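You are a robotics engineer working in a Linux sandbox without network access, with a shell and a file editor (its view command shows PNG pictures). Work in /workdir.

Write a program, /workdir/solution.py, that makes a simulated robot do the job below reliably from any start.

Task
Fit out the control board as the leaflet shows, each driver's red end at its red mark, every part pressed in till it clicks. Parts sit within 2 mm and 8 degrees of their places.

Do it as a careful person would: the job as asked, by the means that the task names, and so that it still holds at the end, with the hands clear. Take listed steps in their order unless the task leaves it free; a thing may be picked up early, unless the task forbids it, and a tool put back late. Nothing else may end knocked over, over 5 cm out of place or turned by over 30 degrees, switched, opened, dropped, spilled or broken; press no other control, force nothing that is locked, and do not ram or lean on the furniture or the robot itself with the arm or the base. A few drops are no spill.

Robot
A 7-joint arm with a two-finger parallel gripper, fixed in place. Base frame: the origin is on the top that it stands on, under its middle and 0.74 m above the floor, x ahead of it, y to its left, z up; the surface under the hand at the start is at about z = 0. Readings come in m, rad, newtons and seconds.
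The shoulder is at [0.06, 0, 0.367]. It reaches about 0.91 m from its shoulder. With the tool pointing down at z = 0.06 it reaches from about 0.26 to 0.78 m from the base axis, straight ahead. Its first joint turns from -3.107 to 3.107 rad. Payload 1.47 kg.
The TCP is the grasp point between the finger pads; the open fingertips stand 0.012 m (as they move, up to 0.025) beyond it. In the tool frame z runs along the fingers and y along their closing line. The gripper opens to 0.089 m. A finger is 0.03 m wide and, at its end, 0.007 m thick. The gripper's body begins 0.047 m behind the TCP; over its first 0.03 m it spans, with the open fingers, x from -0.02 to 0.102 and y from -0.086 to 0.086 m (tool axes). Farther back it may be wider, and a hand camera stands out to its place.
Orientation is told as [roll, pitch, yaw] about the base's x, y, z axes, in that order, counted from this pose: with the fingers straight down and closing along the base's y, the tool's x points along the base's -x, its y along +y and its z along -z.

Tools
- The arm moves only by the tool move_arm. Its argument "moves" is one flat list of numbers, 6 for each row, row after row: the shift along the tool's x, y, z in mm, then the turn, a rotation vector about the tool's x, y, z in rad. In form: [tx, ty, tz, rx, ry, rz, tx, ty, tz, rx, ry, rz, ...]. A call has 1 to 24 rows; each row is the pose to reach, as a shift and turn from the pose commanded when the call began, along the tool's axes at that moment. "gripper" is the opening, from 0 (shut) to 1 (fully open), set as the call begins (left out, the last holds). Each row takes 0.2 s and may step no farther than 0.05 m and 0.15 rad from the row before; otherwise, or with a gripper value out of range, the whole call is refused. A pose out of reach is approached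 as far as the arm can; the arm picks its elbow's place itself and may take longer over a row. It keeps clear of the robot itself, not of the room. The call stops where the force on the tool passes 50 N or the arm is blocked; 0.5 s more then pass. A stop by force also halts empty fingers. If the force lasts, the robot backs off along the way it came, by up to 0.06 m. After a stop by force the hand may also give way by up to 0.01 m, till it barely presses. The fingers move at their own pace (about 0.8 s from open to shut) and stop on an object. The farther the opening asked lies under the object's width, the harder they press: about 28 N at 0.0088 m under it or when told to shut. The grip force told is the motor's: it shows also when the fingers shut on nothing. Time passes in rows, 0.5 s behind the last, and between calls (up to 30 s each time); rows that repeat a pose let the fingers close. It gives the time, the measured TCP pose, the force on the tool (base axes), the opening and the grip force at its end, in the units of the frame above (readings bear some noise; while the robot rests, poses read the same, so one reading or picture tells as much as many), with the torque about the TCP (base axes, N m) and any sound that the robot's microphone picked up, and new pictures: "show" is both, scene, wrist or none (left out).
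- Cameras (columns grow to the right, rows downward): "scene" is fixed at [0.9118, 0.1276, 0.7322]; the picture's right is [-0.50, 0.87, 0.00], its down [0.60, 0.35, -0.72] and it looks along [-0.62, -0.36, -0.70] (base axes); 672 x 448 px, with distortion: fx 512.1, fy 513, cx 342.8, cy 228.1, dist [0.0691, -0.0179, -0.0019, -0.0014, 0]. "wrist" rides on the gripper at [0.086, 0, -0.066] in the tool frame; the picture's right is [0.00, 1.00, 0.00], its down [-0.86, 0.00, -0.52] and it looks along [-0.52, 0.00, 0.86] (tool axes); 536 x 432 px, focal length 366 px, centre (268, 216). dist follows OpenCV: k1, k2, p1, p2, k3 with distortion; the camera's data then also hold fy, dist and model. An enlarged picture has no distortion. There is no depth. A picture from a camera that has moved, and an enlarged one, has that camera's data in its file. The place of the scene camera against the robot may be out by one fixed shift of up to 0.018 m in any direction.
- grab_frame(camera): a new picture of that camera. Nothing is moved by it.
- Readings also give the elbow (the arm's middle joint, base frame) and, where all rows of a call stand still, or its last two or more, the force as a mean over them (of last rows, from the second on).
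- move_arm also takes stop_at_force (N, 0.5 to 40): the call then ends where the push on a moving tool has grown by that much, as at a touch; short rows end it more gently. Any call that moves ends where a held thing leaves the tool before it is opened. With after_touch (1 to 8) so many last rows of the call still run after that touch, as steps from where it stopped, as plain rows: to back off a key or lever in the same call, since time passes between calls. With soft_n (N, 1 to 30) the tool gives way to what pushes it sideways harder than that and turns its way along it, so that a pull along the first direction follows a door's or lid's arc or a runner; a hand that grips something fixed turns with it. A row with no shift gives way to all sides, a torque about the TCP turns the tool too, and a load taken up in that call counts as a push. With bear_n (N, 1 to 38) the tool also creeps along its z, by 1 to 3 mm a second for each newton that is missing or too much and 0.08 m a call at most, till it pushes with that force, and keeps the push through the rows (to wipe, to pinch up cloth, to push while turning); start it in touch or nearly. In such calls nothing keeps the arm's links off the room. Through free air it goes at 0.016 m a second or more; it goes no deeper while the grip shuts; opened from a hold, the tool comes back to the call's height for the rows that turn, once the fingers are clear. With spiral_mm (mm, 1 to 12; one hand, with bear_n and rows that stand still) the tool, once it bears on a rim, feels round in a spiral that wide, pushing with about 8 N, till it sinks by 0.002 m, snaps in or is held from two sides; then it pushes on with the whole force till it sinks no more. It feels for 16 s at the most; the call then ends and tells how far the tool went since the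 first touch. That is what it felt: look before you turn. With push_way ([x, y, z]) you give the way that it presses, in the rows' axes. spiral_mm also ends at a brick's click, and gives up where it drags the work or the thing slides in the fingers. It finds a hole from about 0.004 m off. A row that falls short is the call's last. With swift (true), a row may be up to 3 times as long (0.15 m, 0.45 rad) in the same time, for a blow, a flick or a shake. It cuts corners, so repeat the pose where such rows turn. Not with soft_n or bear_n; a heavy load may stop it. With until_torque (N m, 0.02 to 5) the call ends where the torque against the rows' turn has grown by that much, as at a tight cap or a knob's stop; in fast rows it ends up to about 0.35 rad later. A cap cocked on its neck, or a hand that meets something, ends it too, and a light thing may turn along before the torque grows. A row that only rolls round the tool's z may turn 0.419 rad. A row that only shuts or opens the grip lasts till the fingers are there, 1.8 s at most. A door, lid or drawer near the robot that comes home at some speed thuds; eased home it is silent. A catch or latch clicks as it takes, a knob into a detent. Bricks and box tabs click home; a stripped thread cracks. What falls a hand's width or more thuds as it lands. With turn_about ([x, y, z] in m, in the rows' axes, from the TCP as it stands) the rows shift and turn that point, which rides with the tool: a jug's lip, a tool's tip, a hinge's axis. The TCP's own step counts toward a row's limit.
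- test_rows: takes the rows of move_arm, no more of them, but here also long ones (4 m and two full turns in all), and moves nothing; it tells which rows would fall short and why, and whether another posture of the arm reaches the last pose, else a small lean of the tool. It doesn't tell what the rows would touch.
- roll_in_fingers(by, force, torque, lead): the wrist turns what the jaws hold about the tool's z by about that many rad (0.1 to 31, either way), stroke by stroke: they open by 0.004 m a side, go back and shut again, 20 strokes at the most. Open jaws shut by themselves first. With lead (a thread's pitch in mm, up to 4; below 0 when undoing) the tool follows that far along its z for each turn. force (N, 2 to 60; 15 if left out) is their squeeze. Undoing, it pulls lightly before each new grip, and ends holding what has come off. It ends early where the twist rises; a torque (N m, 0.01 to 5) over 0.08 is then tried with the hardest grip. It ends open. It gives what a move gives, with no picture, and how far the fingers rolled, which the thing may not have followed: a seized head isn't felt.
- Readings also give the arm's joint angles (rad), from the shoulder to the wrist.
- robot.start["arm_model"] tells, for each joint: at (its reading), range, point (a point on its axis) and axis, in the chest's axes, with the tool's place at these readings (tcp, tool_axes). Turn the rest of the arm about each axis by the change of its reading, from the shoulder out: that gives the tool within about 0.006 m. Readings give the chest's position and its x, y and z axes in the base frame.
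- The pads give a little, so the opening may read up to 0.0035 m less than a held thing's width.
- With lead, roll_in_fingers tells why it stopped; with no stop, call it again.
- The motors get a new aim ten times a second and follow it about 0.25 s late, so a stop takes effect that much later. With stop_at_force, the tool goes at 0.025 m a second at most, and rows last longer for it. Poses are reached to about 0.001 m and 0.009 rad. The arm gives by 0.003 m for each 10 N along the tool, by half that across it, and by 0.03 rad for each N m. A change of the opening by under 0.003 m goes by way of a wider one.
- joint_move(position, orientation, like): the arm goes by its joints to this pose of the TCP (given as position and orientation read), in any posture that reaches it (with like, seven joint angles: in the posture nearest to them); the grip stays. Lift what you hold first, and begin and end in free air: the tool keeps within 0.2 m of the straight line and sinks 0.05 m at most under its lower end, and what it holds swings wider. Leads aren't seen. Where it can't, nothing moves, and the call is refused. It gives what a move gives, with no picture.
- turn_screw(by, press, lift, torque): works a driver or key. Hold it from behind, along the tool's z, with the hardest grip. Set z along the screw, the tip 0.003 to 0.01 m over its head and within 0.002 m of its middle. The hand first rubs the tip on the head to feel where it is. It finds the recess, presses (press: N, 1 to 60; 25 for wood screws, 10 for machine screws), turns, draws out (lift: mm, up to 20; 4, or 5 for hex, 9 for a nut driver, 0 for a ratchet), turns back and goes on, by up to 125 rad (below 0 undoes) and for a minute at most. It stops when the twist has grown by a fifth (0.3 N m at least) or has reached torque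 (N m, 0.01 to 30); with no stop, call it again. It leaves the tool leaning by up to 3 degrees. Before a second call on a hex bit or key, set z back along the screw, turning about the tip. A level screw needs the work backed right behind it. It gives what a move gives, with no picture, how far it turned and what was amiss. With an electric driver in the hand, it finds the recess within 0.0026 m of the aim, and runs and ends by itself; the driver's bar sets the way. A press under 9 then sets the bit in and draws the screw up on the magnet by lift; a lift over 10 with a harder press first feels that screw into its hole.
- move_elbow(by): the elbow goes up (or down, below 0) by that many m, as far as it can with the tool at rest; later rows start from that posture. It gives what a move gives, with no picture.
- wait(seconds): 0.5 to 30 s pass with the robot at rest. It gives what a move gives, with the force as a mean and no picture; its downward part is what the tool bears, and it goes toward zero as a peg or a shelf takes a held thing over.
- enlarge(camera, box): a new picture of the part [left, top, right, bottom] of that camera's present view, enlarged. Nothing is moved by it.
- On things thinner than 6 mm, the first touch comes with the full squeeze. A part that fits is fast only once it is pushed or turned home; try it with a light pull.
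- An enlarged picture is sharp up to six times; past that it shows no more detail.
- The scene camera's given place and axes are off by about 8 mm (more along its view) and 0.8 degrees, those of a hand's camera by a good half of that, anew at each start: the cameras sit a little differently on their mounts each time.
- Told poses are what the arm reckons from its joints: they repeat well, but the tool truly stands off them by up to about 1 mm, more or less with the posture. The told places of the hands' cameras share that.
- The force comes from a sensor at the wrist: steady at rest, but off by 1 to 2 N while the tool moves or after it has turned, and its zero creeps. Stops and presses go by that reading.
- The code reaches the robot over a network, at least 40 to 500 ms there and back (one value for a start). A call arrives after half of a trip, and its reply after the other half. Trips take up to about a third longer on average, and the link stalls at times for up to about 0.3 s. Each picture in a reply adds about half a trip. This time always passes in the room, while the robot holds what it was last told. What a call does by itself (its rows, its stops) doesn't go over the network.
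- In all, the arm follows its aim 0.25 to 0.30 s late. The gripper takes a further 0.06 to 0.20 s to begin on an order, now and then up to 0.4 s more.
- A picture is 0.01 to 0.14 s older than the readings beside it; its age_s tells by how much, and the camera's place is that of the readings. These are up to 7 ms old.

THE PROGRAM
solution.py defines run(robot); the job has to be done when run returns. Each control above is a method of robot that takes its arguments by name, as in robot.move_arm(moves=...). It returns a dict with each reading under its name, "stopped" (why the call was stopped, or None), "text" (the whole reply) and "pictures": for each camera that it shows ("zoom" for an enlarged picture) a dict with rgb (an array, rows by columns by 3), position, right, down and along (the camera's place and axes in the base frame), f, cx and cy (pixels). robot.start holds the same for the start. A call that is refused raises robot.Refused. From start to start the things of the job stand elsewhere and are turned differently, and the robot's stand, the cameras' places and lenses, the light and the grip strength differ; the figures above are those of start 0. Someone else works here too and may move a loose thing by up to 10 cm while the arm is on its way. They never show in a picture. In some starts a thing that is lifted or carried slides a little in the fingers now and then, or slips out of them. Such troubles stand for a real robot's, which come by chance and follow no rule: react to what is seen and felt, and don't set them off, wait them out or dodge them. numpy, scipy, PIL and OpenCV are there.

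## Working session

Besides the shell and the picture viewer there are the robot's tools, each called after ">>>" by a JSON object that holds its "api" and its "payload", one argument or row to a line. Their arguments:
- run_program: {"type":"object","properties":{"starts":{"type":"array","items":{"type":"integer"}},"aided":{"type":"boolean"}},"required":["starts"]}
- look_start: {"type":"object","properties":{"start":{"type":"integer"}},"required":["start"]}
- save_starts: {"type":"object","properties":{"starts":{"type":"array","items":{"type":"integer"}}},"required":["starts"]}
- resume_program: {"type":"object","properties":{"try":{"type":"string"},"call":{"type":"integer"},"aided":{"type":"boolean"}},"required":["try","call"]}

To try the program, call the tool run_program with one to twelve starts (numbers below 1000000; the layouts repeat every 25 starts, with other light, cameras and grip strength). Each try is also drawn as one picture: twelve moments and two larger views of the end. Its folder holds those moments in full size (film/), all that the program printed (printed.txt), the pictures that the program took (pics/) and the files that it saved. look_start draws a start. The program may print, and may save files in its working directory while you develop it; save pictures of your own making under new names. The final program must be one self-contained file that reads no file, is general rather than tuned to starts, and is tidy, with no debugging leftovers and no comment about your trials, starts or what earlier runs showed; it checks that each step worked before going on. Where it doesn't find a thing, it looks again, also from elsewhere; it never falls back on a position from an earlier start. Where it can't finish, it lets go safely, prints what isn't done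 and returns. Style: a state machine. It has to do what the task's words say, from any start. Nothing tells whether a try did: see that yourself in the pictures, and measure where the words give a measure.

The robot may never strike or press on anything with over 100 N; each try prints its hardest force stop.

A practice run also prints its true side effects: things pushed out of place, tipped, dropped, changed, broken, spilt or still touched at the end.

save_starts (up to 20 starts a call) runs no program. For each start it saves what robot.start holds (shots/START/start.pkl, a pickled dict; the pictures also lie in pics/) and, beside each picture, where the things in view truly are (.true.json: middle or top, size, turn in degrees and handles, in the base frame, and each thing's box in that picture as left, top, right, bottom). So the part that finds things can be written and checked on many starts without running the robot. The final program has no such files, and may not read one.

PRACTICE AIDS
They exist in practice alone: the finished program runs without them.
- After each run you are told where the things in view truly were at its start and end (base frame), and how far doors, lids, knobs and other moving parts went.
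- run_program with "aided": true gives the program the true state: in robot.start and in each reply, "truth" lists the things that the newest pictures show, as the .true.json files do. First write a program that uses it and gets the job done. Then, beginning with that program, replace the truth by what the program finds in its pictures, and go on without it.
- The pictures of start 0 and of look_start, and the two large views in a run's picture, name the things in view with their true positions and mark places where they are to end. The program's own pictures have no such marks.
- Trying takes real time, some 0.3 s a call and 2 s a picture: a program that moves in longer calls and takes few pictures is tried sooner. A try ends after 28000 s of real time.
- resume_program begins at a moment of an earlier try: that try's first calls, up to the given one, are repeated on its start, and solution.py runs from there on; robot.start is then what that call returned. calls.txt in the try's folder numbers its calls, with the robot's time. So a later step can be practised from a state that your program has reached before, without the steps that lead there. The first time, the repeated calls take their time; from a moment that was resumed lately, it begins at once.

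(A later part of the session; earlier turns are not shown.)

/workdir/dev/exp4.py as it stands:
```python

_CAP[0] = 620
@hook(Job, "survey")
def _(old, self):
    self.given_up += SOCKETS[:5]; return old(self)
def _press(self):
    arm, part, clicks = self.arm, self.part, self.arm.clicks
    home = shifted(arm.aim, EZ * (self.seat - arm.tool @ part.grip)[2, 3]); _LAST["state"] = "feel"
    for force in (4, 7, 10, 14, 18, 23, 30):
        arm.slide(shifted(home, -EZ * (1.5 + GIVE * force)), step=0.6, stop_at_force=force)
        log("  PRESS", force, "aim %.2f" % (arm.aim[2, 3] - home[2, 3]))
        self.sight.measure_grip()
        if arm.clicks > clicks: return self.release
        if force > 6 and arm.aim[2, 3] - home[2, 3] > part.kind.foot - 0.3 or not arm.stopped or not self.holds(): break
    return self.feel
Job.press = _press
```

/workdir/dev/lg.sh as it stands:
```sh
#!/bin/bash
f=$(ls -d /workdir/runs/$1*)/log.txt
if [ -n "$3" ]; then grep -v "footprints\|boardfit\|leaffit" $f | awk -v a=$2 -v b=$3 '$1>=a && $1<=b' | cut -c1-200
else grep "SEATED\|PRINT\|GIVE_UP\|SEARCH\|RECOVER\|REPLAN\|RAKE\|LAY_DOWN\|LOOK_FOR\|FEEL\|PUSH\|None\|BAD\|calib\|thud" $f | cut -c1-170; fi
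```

```bash
cd /workdir; dev/lg.sh 016 | tail -80; grep "PRESS\|OFF\|snap\|SEATED" runs/016_start1/log.txt | cut -c1-220 | head -120
```

```text
   16 calib True (310.4 70.4 -0.3) yaw -45.2 tilt 0.0 [-5.7   2.66  3.3  -0.77 -3.52  6.89]
   95 == REPLAN 20 A t145
  117 SEATED 20 A pokes 0 carries 2 [-0.36 -0.26 0.12 | 0.1 -0.3 -0.1] True
  122   plan red fuse None 1.5s
  122 == RAKE 10 A t178
  135   plan red fuse None 1.2s
  135 == RAKE 10 A t199
  146   plan red fuse None 2.0s
  146 == RAKE 10 A t217
  158   plan red fuse None 1.4s
  158 == RAKE 10 A t236
  223 SEATED 10 A pokes 0 carries 2 [0.21 0.43 0.21 | -0.5 0.2 -0.1] True
  253 SEATED HOT END pokes 0 carries 1 [0.00 0.01 0.03 | 0.5 -0.1 -0.2] True
  284 SEATED FAN pokes 0 carries 1 [0.33 0.04 0.49 | -0.2 -0.1 -0.3] True
  315 SEATED 24 V IN pokes 0 carries 1 [0.25 -0.01 0.25 | 0.3 -0.4 -0.2] True
  347 SEATED RELAY pokes 0 carries 1 [-0.05 -0.17 1.05 | 0.6 0.7 -1.3] True
  379 SEATED USB pokes 0 carries 1 [0.68 0.15 1.09 | 0.0 -0.4 0.0] True
  380 PRINT Not done: X, Y, Z, E0, E1.
  106   grip #44 q 0.61 s 0.86  change [-0.17 0.07 0.25 | 0.2 0.5 0.0] w 19.2 OFF [-0.19 -0.29 9.37 | -0.5 0.2 0.1]
  107   PRESS 4 aim 7.71
  107   grip #45 q 0.59 s 0.90  change [-0.15 -0.06 0.07 | 0.0 -0.5 0.0] w 19.2 OFF [0.11 0.05 7.53 | 0.0 0.1 0.2]
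  109   PRESS 7 aim 4.61
  109   grip #46 q 0.30 s 0.94  change [0.15 -0.01 -0.15 | 0.1 -0.0 -0.0] w 19.2 OFF [-0.16 0.03 4.14 | 0.0 0.1 0.3]
  111   PRESS 10 aim 3.42
  111   grip #47 q 0.46 s 0.90  change [0.36 -0.04 -0.33 | 0.0 0.2 0.0] w 19.2 OFF [-0.17 -0.45 3.67 | 0.2 -0.0 0.0]
  113    ! t169 [297.3  90.5  50.9] F [-0.4 -0.3  0.2] heard: snap stopped in row 14: force
  113   PRESS 14 aim -0.29
  114   grip #48 q 0.64 s 0.97  change [1.25 -0.06 1.33 | -0.1 0.2 0.1] w 19.2 OFF [-0.34 -0.91 -1.96 | 0.2 0.1 0.0]
  117 SEATED 20 A pokes 0 carries 2 [-0.36 -0.26 0.12 | 0.1 -0.3 -0.1] True
  208   grip #73 q 0.76 s 0.92  change [0.23 -0.10 -0.27 | 0.2 -0.1 0.2] w 19.2 OFF [-0.19 0.65 9.34 | 0.0 -0.0 -0.4]
  209   grip #74 q 0.77 s 0.92  change [0.04 0.01 -0.05 | 0.1 -0.1 0.1] w 19.2 OFF [0.14 0.73 8.24 | -0.0 0.0 -0.1]
  210   grip #75 q 0.77 s 0.93  change [-0.01 -0.00 0.01 | 0.1 0.0 0.1] w 19.2 OFF [0.18 0.65 8.24 | -0.0 0.1 -0.2]
  211   grip #76 q 0.77 s 0.92  change [0.02 -0.00 -0.02 | 0.1 -0.0 0.1] w 19.2 OFF [-0.85 -0.40 8.27 | -0.0 0.1 -0.3]
  213   PRESS 4 aim 5.29
  214   grip #77 q 0.75 s 0.89  change [-0.09 0.02 0.05 | -0.0 -0.2 0.1] w 19.2 OFF [0.38 0.54 5.11 | -0.2 0.1 0.1]
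  215   PRESS 7 aim 4.05
  215   grip #78 q 0.75 s 0.88  change [-0.12 0.03 0.17 | -0.0 0.2 0.1] w 19.2 OFF [0.25 0.25 4.04 | 0.0 0.0 0.1]
  217   PRESS 10 aim 2.28
  218   grip #79 q 0.76 s 0.93  change [0.10 -0.02 -0.18 | -0.0 -0.3 -0.0] w 19.2 OFF [0.44 0.39 1.97 | -0.2 0.0 0.1]
  220    ! t340 [272.9 114.7  52.8] F [-0.5 -0.3  0.6] heard: snap stopped in row 13: force
  220   PRESS 14 aim -0.06
  220   grip #80 q 0.79 s 0.96  change [0.04 -0.00 0.10 | 0.1 0.7 -0.0] w 19.2 OFF [0.44 0.19 -0.39 | 0.4 0.1 0.1]
  223 SEATED 10 A pokes 0 carries 2 [0.21 0.43 0.21 | -0.5 0.2 -0.1] True
  241   grip #92 q 0.46 s 0.81  change [0.12 0.00 0.02 | -0.0 0.6 -0.0] w 13.2 OFF [-0.31 0.05 10.97 | 0.7 -0.2 -0.2]
  243   PRESS 4 aim 6.28
  243   grip #93 q 0.43 s 0.87  change [0.18 0.01 0.01 | -0.0 0.8 0.1] w 13.2 OFF [-0.02 0.16 6.20 | 1.4 -0.2 -0.3]
  244   PRESS 7 aim 5.93
  245   grip #94 q 0.41 s 0.86  change [0.19 -0.03 -0.23 | 0.0 -0.1 -0.1] w 13.2 OFF [-0.03 0.37 6.22 | 1.3 -0.2 -0.1]
  246   PRESS 10 aim 5.46
  246   grip #95 q 0.39 s 0.87  change [0.08 -0.02 -0.07 | 0.1 0.1 -0.1] w 13.2 OFF [-0.07 0.59 6.00 | 1.4 -0.1 -0.1]
  247   PRESS 14 aim 4.23
  248   grip #96 q 0.36 s 0.89  change [-0.03 -0.01 0.01 | 0.1 -0.0 -0.0] w 13.2 OFF [-0.27 0.63 4.50 | 1.3 -0.0 -0.1]
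  250    ! t388 [275.4  57.9  51. ] F [ 0.1 -0.3  1.4] heard: snap stopped in row 17: force
  250   PRESS 18 aim 0.13
  250   grip #97 q 0.27 s 0.89  change [-0.20 0.01 0.17 | 0.0 -0.0 0.1] w 13.2 OFF [0.03 0.54 0.31 | 1.3 -0.0 -0.1]
  253 SEATED HOT END pokes 0 carries 1 [0.00 0.01 0.03 | 0.5 -0.1 -0.2] True
  269   grip #108 q 0.42 s 0.78  change [-0.17 -0.08 0.18 | 0.3 0.1 -0.0] w 14.9 OFF [-0.11 -0.43 10.62 | 0.3 -0.1 0.1]
  270   grip #109 q 0.43 s 0.80  change [0.05 0.07 -0.04 | -0.2 0.1 0.1] w 14.9 OFF [-0.21 0.78 9.67 | 0.1 -0.2 0.0]
  271   grip #110 q 0.42 s 0.79  change [-0.06 -0.07 0.06 | 0.3 -0.0 -0.0] w 14.9 OFF [-0.26 -0.47 9.50 | 0.3 -0.1 0.0]
  272   grip #111 q 0.42 s 0.76  change [0.04 0.02 -0.10 | -0.1 -0.2 0.0] w 14.9 OFF [0.73 0.23 10.56 | -0.2 0.1 -0.0]
  273   PRESS 4 aim 7.73
  274   grip #112 q 0.43 s 0.85  change [-0.12 -0.00 0.20 | 0.0 0.4 0.1] w 14.9 OFF [0.01 0.30 6.42 | -0.2 -0.3 -0.1]
  275   PRESS 7 aim 6.84
  275   grip #113 q 0.43 s 0.84  change [0.19 -0.03 -0.24 | 0.1 -0.2 0.0] w 14.9 OFF [0.07 0.26 5.81 | -0.1 -0.1 -0.1]
  277   PRESS 10 aim 6.54
  277   grip #114 q 0.43 s 0.84  change [0.12 -0.02 -0.09 | 0.1 0.2 0.0] w 14.9 OFF [0.26 0.34 5.60 | -0.1 -0.2 -0.1]
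  278   PRESS 14 aim 4.91
  279   grip #115 q 0.44 s 0.87  change [0.03 -0.02 -0.05 | 0.1 -0.1 0.1] w 14.9 OFF [0.21 0.27 3.96 | 0.0 -0.1 -0.2]
  281    ! t439 [296.8  33.   49.9] F [ 0.1  0.2 -0.5] heard: snap stopped in row 15: force
  281   PRESS 18 aim 1.19
  281   grip #116 q 0.45 s 0.92  change [0.19 0.01 -0.15 | -0.1 0.2 0.1] w 14.9 OFF [0.50 0.26 0.45 | -0.1 -0.3 -0.3]
  284 SEATED FAN pokes 0 carries 1 [0.33 0.04 0.49 | -0.2 -0.1 -0.3] True
  303   grip #127 q 0.43 s 0.86  change [0.02 0.00 -0.02 | 0.0 0.1 0.2] w 14.9 OFF [-0.20 0.29 10.60 | -0.0 0.1 -0.1]
  305   PRESS 4 aim 6.32
  305   grip #128 q 0.45 s 0.89  change [-0.05 -0.05 0.04 | 0.2 -0.0 -0.0] w 14.9 OFF [0.19 0.10 6.50 | 0.3 -0.1 -0.2]
  306   PRESS 7 aim 5.79
  307   grip #129 q 0.45 s 0.89  change [-0.01 0.00 0.01 | 0.0 -0.0 0.0] w 14.9 OFF [0.18 0.08 6.00 | 0.3 -0.1 -0.2]
  308   PRESS 10 aim 5.68
  308   grip #130 q 0.45 s 0.88  change [-0.03 0.01 0.03 | -0.0 -0.0 0.0] w 14.9 OFF [0.20 -0.02 6.20 | 0.3 -0.1 -0.2]
  309   PRESS 14 aim 4.42
  310   grip #131 q 0.46 s 0.90  change [-0.03 0.02 0.03 | -0.1 0.0 0.0] w 14.9 OFF [-0.00 0.13 4.33 | 0.2 -0.1 -0.2]
  312    ! t490 [248.5  80.9  51.3] F [ 0.1 -1.2  4.3] heard: snap stopped in row 13: force
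  312   PRESS 18 aim 0.19
  312   grip #132 q 0.31 s 0.90  change [0.16 -0.01 -0.15 | 0.0 0.1 0.0] w 14.9 OFF [0.36 -0.03 0.67 | 0.3 -0.4 -0.3]
  315 SEATED 24 V IN pokes 0 carries 1 [0.25 -0.01 0.25 | 0.3 -0.4 -0.2] True
  333   grip #143 q 0.49 s 0.79  change [-0.09 0.06 0.08 | -0.3 -0.1 -0.2] w 12.8 OFF [0.12 -0.37 9.06 | -0.3 0.1 0.2]
  334   grip #144 q 0.50 s 0.80  change [0.01 0.07 -0.01 | -0.1 0.0 -0.2] w 12.8 OFF [-0.07 0.70 8.06 | -0.4 0.0 0.4]
  335   grip #145 q 0.50 s 0.79  change [-0.01 0.04 0.01 | -0.1 -0.0 -0.1] w 12.8 OFF [-0.10 -0.40 7.94 | 0.0 0.1 -0.0]
  336   grip #146 q 0.49 s 0.79  change [0.05 0.04 -0.04 | -0.2 0.0 -0.2] w 12.8 OFF [-0.03 -0.32 8.06 | -0.1 0.0 0.2]
  337   PRESS 4 aim 5.55
  337   grip #147 q 0.51 s 0.80  change [-0.01 0.04 0.02 | -0.1 0.0 -0.1] w 12.8 OFF [0.03 -0.71 5.34 | -0.3 0.0 0.2]
  338   PRESS 7 aim 4.07
  339   grip #148 q 0.50 s 0.80  change [-0.03 0.03 0.00 | 0.1 -0.1 -0.1] w 12.8 OFF [0.01 -0.64 4.03 | -0.2 0.1 0.3]
  340   PRESS 10 aim 3.72
  341   grip #149 q 0.49 s 0.80  change [0.00 0.00 -0.01 | 0.0 -0.0 -0.0] w 12.8 OFF [0.10 -0.67 3.68 | -0.1 0.1 0.4]
  342    ! t536 [324.1   6.2  50.4] F [ 0.7  0.  -3.7] heard: snap stopped in row 11: force
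  342   PRESS 14 aim 1.66
  342   grip #150 q 0.46 s 0.79  change [0.06 0.01 -0.05 | -0.1 0.1 -0.0] w 12.8 OFF [0.01 -0.92 1.66 | -0.2 0.0 0.5]
  347 SEATED RELAY pokes 0 carries 1 [-0.05 -0.17 1.05 | 0.6 0.7 -1.3] True
  369   grip #163 q 0.57 s 0.87  change [0.35 0.12 -0.30 | 0.0 -0.3 0.0] w 8.8 OFF [0.93 0.02 13.71 | -0.2 0.4 -0.2]
  370   grip #164 q 0.57 s 0.86  change [-0.11 0.04 0.13 | -0.1 0.3 -0.0] w 8.8 OFF [0.14 -0.19 11.79 | -0.0 -0.1 0.1]
  371   PRESS 4 aim 5.01
  372   grip #165 q 0.58 s 0.92  change [0.07 -0.08 0.02 | -0.0 0.5 -0.0] w 8.8 OFF [-0.19 -0.16 5.41 | -0.0 -0.6 0.1]
  373   PRESS 7 aim 3.86
  374   grip #166 q 0.59 s 0.93  change [-0.14 -0.01 0.20 | -0.0 0.4 -0.0] w 8.8 OFF [-0.51 -0.09 3.88 | -0.0 -1.0 0.1]
  376    ! t586 [345.4  22.2  57.5] F [-0.1  0.5  0.1] heard: snap stopped in row 14: force
  376   PRESS 10 aim -0.20
  376   grip #167 q 0.60 s 0.93  change [0.02 0.00 0.05 | 0.0 0.2 -0.0] w 8.8 OFF [-0.54 0.01 -0.43 | -0.0 -1.1 0.1]
  379 SEATED USB pokes 0 carries 1 [0.68 0.15 1.09 | 0.0 -0.4 0.0] True
```

```bash
cd /workdir; wc -l src/*.py dev/hooks*.py dev/exp4.py; cat src/80_job.py
```

```text
   196 src/10_geometry.py
   237 src/20_models.py
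   330 src/30_vision.py
   159 src/40_arm.py
   111 src/50_world.py
   364 src/60_sight.py
   288 src/70_plan.py
   422 src/80_job.py
    75 dev/hooks.py
    48 dev/hooks2.py
    16 dev/exp4.py
  2246 total

# ----------------------------------------------------------------------------
# The job, as a state machine.
# ----------------------------------------------------------------------------

TOUCH, PULL = 4.0, 9.0          # N that count as a touch, and as a light pull
PRESSES = (4, 8, 14, 22, 30)    # N with which a part is pressed, one after the other
POKES = np.array([(0, 0), (0, 0), (0, 0.8), (0, -0.8), (0.8, 0), (-0.8, 0), (0.6, 1.4), (-0.6, -1.4)])   # beside the aim
LOOKING = 50.0                  # the opening at which the fingers leave the view free
MOST_ATTEMPTS, MOST_TROUBLES = 16, 50   # for one socket, and in all
SEARCH_DISTANCES = (330, 250, 430)


class Job:
    """Each state is a method that does its step, checks it and gives the next state."""

    def __init__(self, robot):
        self.arm = Arm(robot)
        self.world = World(self.arm)
        self.sight, self.planner = Sight(self.world), Planner(self.world)
        self.socket = self.part = self.carry = None
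        self.goal = None         # the socket, or None while a part is only being put out of the way
        self.seat = self.bias = None   # where the held part is to go, and how far beside that it is aimed
        self.way_out = []        # poses by which the hand leaves where it is
        self.last_seen = None    # where a part was before it went missing
        self.attempts = self.searches = self.carries = self.pokes = self.troubles = 0
        self.given_up = []

    def run(self):
        state = self.rise
        while state:
            try:
                state = state()
            except (Trouble, self.arm.robot.Refused) as trouble:
                print(f"Trouble: {trouble}.")
                self.troubles += 1
                if self.troubles > (MOST_TROUBLES + 5 if self.socket else 5):
                    state = self.report
                elif self.socket:
                    state = self.recover

    # Getting to know the bench

    def rise(self):
        arm = self.arm
        if not arm.slide(shifted(arm.aim, EZ * max(TALL + 60 - arm.aim[2, 3], 1))):
            arm.slide(shifted(arm.aim, -20 * unit(arm.aim[:3, 3] * [1, 1, 0])))
        return self.find_board

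    def find_board(self):
        return self.find_leaflet if self.sight.find_board() else self.report

    def find_leaflet(self):
        return self.calibrate if self.sight.find_leaflet() else self.report

    def calibrate(self):
        return self.survey if self.sight.calibrate() else self.report

    def survey(self):
        self.sight.survey(380, lambda: False)
        return self.choose

    # Choosing a part

    def candidates(self):
        return [p for p in self.world.loose if p.kind is self.socket.kind]

    def choose(self):
        world = self.world
        socket = next((s for s in SOCKETS if s not in world.seated and s not in self.given_up), None)
        if socket is None or self.troubles > MOST_TROUBLES:
            return self.finish
        if socket is not self.socket:
            self.socket, self.attempts, self.searches, self.carries, self.planner.failures = socket, 0, 0, 0, []
        if self.attempts >= MOST_ATTEMPTS:
            return self.give_up
        if not self.candidates():
            return self.search
        mouth = apply(world.board.T, socket.seat[:3, 3])
        self.part, self.goal = min(self.candidates(), key=lambda p: np.linalg.norm(p.middle - mouth)
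                                   + 2000 * max(0.8 - p.match.support, 0)), socket
        if blocker := self.planner.covering(socket, self.part):
            self.part, self.goal = blocker, None
        return self.inspect

    def search(self):
        """Look at what could not be made out, then over the bench again."""
        sight, kind = self.sight, self.socket.kind
        if self.searches == len(SEARCH_DISTANCES):
            return self.give_up
        self.arm.grip(WIDEST)
        if self.last_seen is not None and sight.look_at(self.last_seen, WIDE_VIEWS):
            sight.scan()
        for stray in [s for s in self.world.strays if kind in s.kinds][:4]:
            eyes = [apply(self.arm.tool, CAMERA[:3, 3])]
            while not self.candidates() and len(eyes) < 3 and sight.look_at(stray.middle, shun=eyes, without=[stray]):
                eyes.append(apply(self.arm.tool, CAMERA[:3, 3]))
                sight.scan()
        if not self.candidates():
            sight.survey(SEARCH_DISTANCES[self.searches], self.candidates, self.last_seen)
            self.searches += 1
        return self.choose

    def give_up(self):
        self.given_up.append(self.socket)
        return self.choose

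    def inspect(self):
        """Take a close look at the part and at what lies round it."""
        part, sight = self.part, self.sight
        self.attempts += 1
        self.last_seen = part.middle
        self.arm.grip(max(self.arm.asked, LOOKING))
        eyes = []
        for _ in range(3):
            if not sight.look_at(self.last_seen, shun=eyes, without=[part]):
                break
            eyes.append(apply(self.arm.tool, CAMERA[:3, 3]))
            found = [p for p in sight.scan(self.last_seen) if p.kind is part.kind]
            nearest = min(found, key=lambda p: np.linalg.norm(p.middle - self.last_seen), default=None)
            if nearest and np.linalg.norm(nearest.middle - self.last_seen) < 25:
                self.part = nearest
                return self.plan
            if part not in self.world.loose and not any(np.linalg.norm(s.middle - self.last_seen) < 25 for s in self.world.strays):
                break
        if part in self.world.loose:
            self.world.loose.remove(part)
        return self.choose

    def plan(self):
        """Plan a carry. Where there is none, make room: take a neighbour away, or push the part into the open."""
        if self.attempts > MOST_ATTEMPTS:
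            return self.choose
        planner, part = self.planner, self.part
        self.carry = planner.plan(part, self.goal, REGRASP * (1 + self.carries / 2))
        if self.carry:
            return self.reach
        for other in planner.neighbours(part, self.goal):
            if planner.plan(other, None):
                self.part, self.goal = other, None
                return self.inspect
        return self.rake

    def rake(self):
        arm, part = self.arm, self.part
        push = self.planner.rake(part)
        if push is None:
            self.attempts += 3
            return self.choose
        (above, start, end), joints = push
        self.planner.failures.append(start)
        arm.grip(0)
        if not self.world.travel(above, joints):
            return self.choose
        self.way_out = [above]
        self.touch_down(start)
        begin, stroke = arm.aim, end[:3, 3] - start[:3, 3]
        arm.slide(shifted(begin, stroke), step=4.0, stop_at_force=PULL)
        done = arm.aim[:3, 3] - begin[:3, 3]
        part.T = shifted(part.T, unit(done) * max(np.linalg.norm(done) - 8, 0))
        back = shifted(arm.aim, -unit(stroke) * min(np.linalg.norm(done), 8))
        self.way_out = [back, shifted(back, 50 * EZ)]
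        self.withdraw()
        return self.inspect

    # Taking it

    def reach(self):
        arm, part, carry = self.arm, self.part, self.carry
        far, _, tool = carry.taking.path()
        arm.grip(carry.width + SPARE)
        if self.world.travel(far, carry.taking.joints):
            match = self.sight.refit(part, part.T, twist=0.03)
            if match.followed and np.linalg.norm(match.T[:3, 3] - part.T[:3, 3]) < 4:
                part.T = match.T
                return self.grasp
        self.planner.failures.append(tool)
        return self.choose

    def touch_down(self, *way):
        """Go along a way with care. A touch just short of its end is eased off, an earlier one is trouble."""
        arm = self.arm
        if not arm.slide(*way, step=5.0, stop_at_force=TOUCH):
            arm.slide(shifted(arm.aim, 0.6 * EZ))
        if np.linalg.norm(arm.aim[:3, 3] - way[-1][:3, 3]) > 2.5:
            self.planner.failures.append(way[-1])
            raise Trouble("the hand met something on its way")

    def grasp(self):
        arm, world, part, carry = self.arm, self.world, self.part, self.carry
        far, near, tool = carry.taking.path(part.T)
        self.way_out = [near, far]
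        self.touch_down(far, near, tool)
        match = self.sight.refit(part, part.T)
        if match.quality < 0.3 and not match.followed:
            raise Trouble("the part is no longer between the fingers")
        part.grip = inverse(arm.tool) @ (match.T if match.followed else part.T)
        arm.grip(0)
        if not self.holds():
            self.planner.failures.append(tool)
            raise Trouble("the fingers did not close on the part")
        world.loose.remove(part)
        world.held = part
        return self.lift

    def lift(self):
        """Raise the part with a light pull. One that is fast in its own socket is left there."""
        arm, world, part = self.arm, self.world, self.part
        self.carries += 1
        if not arm.slide(self.way_out[0], step=3.0, stop_at_force=PULL) and self.holds():
            if self.goal and any(is_home(part.T, seat) for seat in world.seats(self.goal)):
                self.seat = part.T
                return self.release
            if not arm.slide(self.way_out[0], step=3.0, stop_at_force=2 * PULL):
                self.planner.failures.append(arm.aim)
                world.loose.append(self.let_go())
                raise Trouble("the part is caught")
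        self.withdraw()
        return self.bring

    def holds(self):
        return -4.5 < self.arm.opening - self.carry.width < 1.5 and self.arm.opening > 2

    def withdraw(self):
        if self.way_out:
            way, self.way_out = self.way_out, []
            self.arm.slide(*way, step=10.0)

    def after_slip(self, shift=1.5, twist=3 * DEG):
        """Measure how the part sits in the hand. Gives the state that deals with a slip, if there was one."""
        if self.arm.stopped:
            self.arm.rest()
        if self.arm.opening < 2:
            raise Trouble("the part has slipped out of the fingers")
        if not self.holds() or not self.sight.measure_grip():
            return self.lay_down
        slip = difference(self.part.grip, inverse(self.carry.leaving.grasp))
        return self.replan if np.linalg.norm(slip[:3]) > shift or np.linalg.norm(slip[3:]) > twist else None

    def bring(self):
        carry = self.carry
        if state := self.after_slip():
            return state
        if not self.world.travel(carry.leaving.path()[0], carry.leaving.joints):
            self.planner.failures.append(carry.leaving.path()[2])
            return self.replan
        if state := self.after_slip():
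            return state
        carry.leaving.grasp = inverse(self.part.grip)
        far, near, _ = carry.leaving.path()
        self.way_out = [near, far]
        return self.arrive if carry.final else self.set_down

    def replan(self):
        """Plan on from the way that the part really sits in the hand."""
        self.withdraw()
        self.attempts += 0.5
        if self.attempts > MOST_ATTEMPTS:
            return self.lay_down
        for goal in dict.fromkeys((self.goal, None)):
            if carry := self.planner.plan(self.part, goal, REGRASP * (1 + self.carries / 2), self.carry.width):
                self.carry = carry
                return self.bring
        return self.lay_down

    def set_down(self):
        far, near, tool = self.carry.leaving.path()
        self.touch_down(far, near, shifted(tool, 3 * EZ))
        self.arm.slide(shifted(tool, -3 * EZ), step=0.5, stop_at_force=2.0)
        self.world.loose.append(self.let_go())
        self.withdraw()
        return self.inspect if self.goal else self.choose

    def lay_down(self):
        """Put the part on an open spot just as it sits in the hand, to be found anew."""
        arm, world = self.arm, self.world
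        self.withdraw()
        poses = np.array([flat_pose(x, y, yaw, 110) @ pose(FINGERS_DOWN) for x, y, _ in self.planner.free_spots(self.part)
                          for yaw in np.arange(8) * math.pi / 4])
        joints, cost = self.sight.rate_viewpoints(poses)
        if not any(np.isfinite(cost[k]) and world.travel(poses[k], joints[k]) for k in np.argsort(cost)[:6]):
            raise Trouble("there is no free way for the part")
        self.way_out, self.last_seen = [arm.aim], arm.aim[:3, 3] * [1, 1, 0]
        arm.slide(shifted(arm.aim, EZ * (fingertip(arm.opening) + 1 - arm.aim[2, 3])), step=1.5, stop_at_force=2.5)
        self.let_go()
        self.withdraw()
        return self.look_for_it

    def let_go(self):
        part, self.world.held = self.world.held, None
        part.T = self.arm.tool @ part.grip
        self.arm.grip(max(self.carry.width, self.arm.opening) + SPARE)
        return part

    # Fitting it

    def sight_seat(self):
        """The part's seat as the camera has it from here."""
        return self.sight.board_from_here(self.socket) @ inverse(self.world.board.T) @ self.carry.leaving.part_pose

    def hover(self, gap):
        """Go to where the part's foot is so far above the socket."""
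        arm = self.arm
        goal = shifted(self.seat, (self.part.kind.foot + gap) * EZ + self.bias) @ inverse(self.part.grip)
        lag = difference(arm.aim, arm.tool)
        if not arm.slide(nudged(goal, 0.5 * lag * [1, 1, 0, 1, 1, 1]), step=2.0, stop_at_force=TOUCH):
            arm.slide(shifted(arm.aim, EZ))

    def arrive(self):
        far, near, _ = self.carry.leaving.path()
        self.bias, self.pokes = np.zeros(3), 0
        self.touch_down(far, shifted(near, 2 * EZ))
        self.seat = self.sight_seat()
        self.hover(3.0)
        return self.align

    def align(self):
        """Bring the part's foot just over the socket's mouth, by sight."""
        arm, part = self.arm, self.part
        self.seat = self.sight_seat()
        for _ in range(4):
            if state := self.after_slip(3.0, 6 * DEG):
                return state
            miss = difference(arm.tool @ part.grip, shifted(self.seat, self.bias))
            beside = (miss[:3] + part.kind.foot * np.cross(EZ, miss[3:]))[:2]
            if np.linalg.norm(beside) < 0.4 and np.linalg.norm(miss[3:]) < 1.5 * DEG:
                break
            self.hover(2.0)
        return self.press

    def press(self):
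        """Lower the part into its socket and press ever harder, till it clicks."""
        arm, part, clicks = self.arm, self.part, self.arm.clicks
        home = shifted(arm.aim, EZ * (self.seat - arm.tool @ part.grip)[2, 3])
        for force in PRESSES:
            arm.slide(shifted(home, -EZ * (1.5 + GIVE * force)), step=0.6, stop_at_force=force)
            if arm.clicks > clicks:
                return self.release
            if arm.aim[2, 3] - home[2, 3] > part.kind.foot - 2.0 or not arm.stopped or not self.holds():
                break
        return self.feel

    def feel(self):
        """The part has not clicked. If it stands on the rim its height is known, and so the aim can be bettered."""
        arm, part = self.arm, self.part
        self.pokes += 1
        self.after_slip()
        self.seat, T = self.sight_seat(), arm.tool @ part.grip
        ray, height = T[:3, 3] - apply(arm.tool, CAMERA[:3, 3]), T[2, 3] - self.seat[2, 3] - part.kind.foot
        if not arm.slide(shifted(arm.aim, EZ * max(2.0 - height, 1.0)), step=1.0, stop_at_force=PULL) and is_home(T, self.seat):
            return self.release
        if self.pokes == len(POKES):
            self.planner.failures.append(self.carry.leaving.path()[2])
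            return self.lay_down
        self.bias = self.seat[:3, :2] @ POKES[self.pokes] + (abs(height) < 1.2) * height * ray / ray[2] * [1, 1, 0]
        self.hover(2.0)
        return self.align

    def release(self):
        """Let go, and see that the part sits in its place."""
        part, world, sight = self.let_go(), self.world, self.sight
        self.withdraw()
        part.T = min(world.seats(self.socket), key=lambda T: np.linalg.norm(difference(T, self.seat)[3:]))
        world.seated[self.socket], eyes = part, []
        for _ in range(3):
            match = sight.refit(part, part.T)
            if match.followed and is_home(match.T, part.T):
                return self.choose
            eyes.append(apply(self.arm.tool, CAMERA[:3, 3]))
            sight.look_at(part.middle, shun=eyes, without=[part])
        del world.seated[self.socket]
        self.last_seen = part.middle
        return self.look_for_it

    # When things go wrong, and at the end

    def recover(self):
        """Get clear, and go on from what is then in the hand."""
        arm, world = self.arm, self.world
        arm.rest()
        if world.held and arm.opening > 2:
            return self.replan if self.holds() and self.troubles <= MOST_TROUBLES else self.lay_down
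        if world.held:
            self.last_seen, world.held = apply(arm.tool, world.held.grip[:3, 3]) * [1, 1, 0], None
            self.withdraw()
            return self.look_for_it
        if arm.asked == 0 and arm.opening > 2:
            arm.grip(arm.opening + SPARE)
        self.withdraw()
        return self.choose

    def look_for_it(self):
        """See where a part has come to lie that left the hand."""
        self.attempts += 1
        self.arm.grip(WIDEST)
        if self.sight.look_at(self.last_seen, WIDE_VIEWS):
            self.sight.scan()
        return self.choose

    def finish(self):
        """Raise the hand well clear."""
        arm = self.arm
        joints = self.world.aloft(arm.joints)[-1]
        self.world.travel(arm.kinematics.forward(joints[None])[0][0], joints)
        return self.report

    def report(self):
        if self.world.held:
            self.arm.slide(shifted(self.arm.aim, -EZ * self.arm.aim[2, 3]), step=1.5, stop_at_force=2.5)
            self.let_go()
            self.arm.slide(shifted(self.arm.aim, 50 * EZ))
        missing = [s.name for s in SOCKETS if s not in self.world.seated]
        print(f"Not done: {', '.join(missing)}." if missing else "All parts are fitted.")


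def is_home(T, seat):
    miss = difference(T, seat)
    return np.linalg.norm(miss[:2]) < 2.0 and abs(miss[2]) < 2.0 and np.linalg.norm(miss[3:]) < 8 * DEG


def run(robot):
    Job(robot).run()
```

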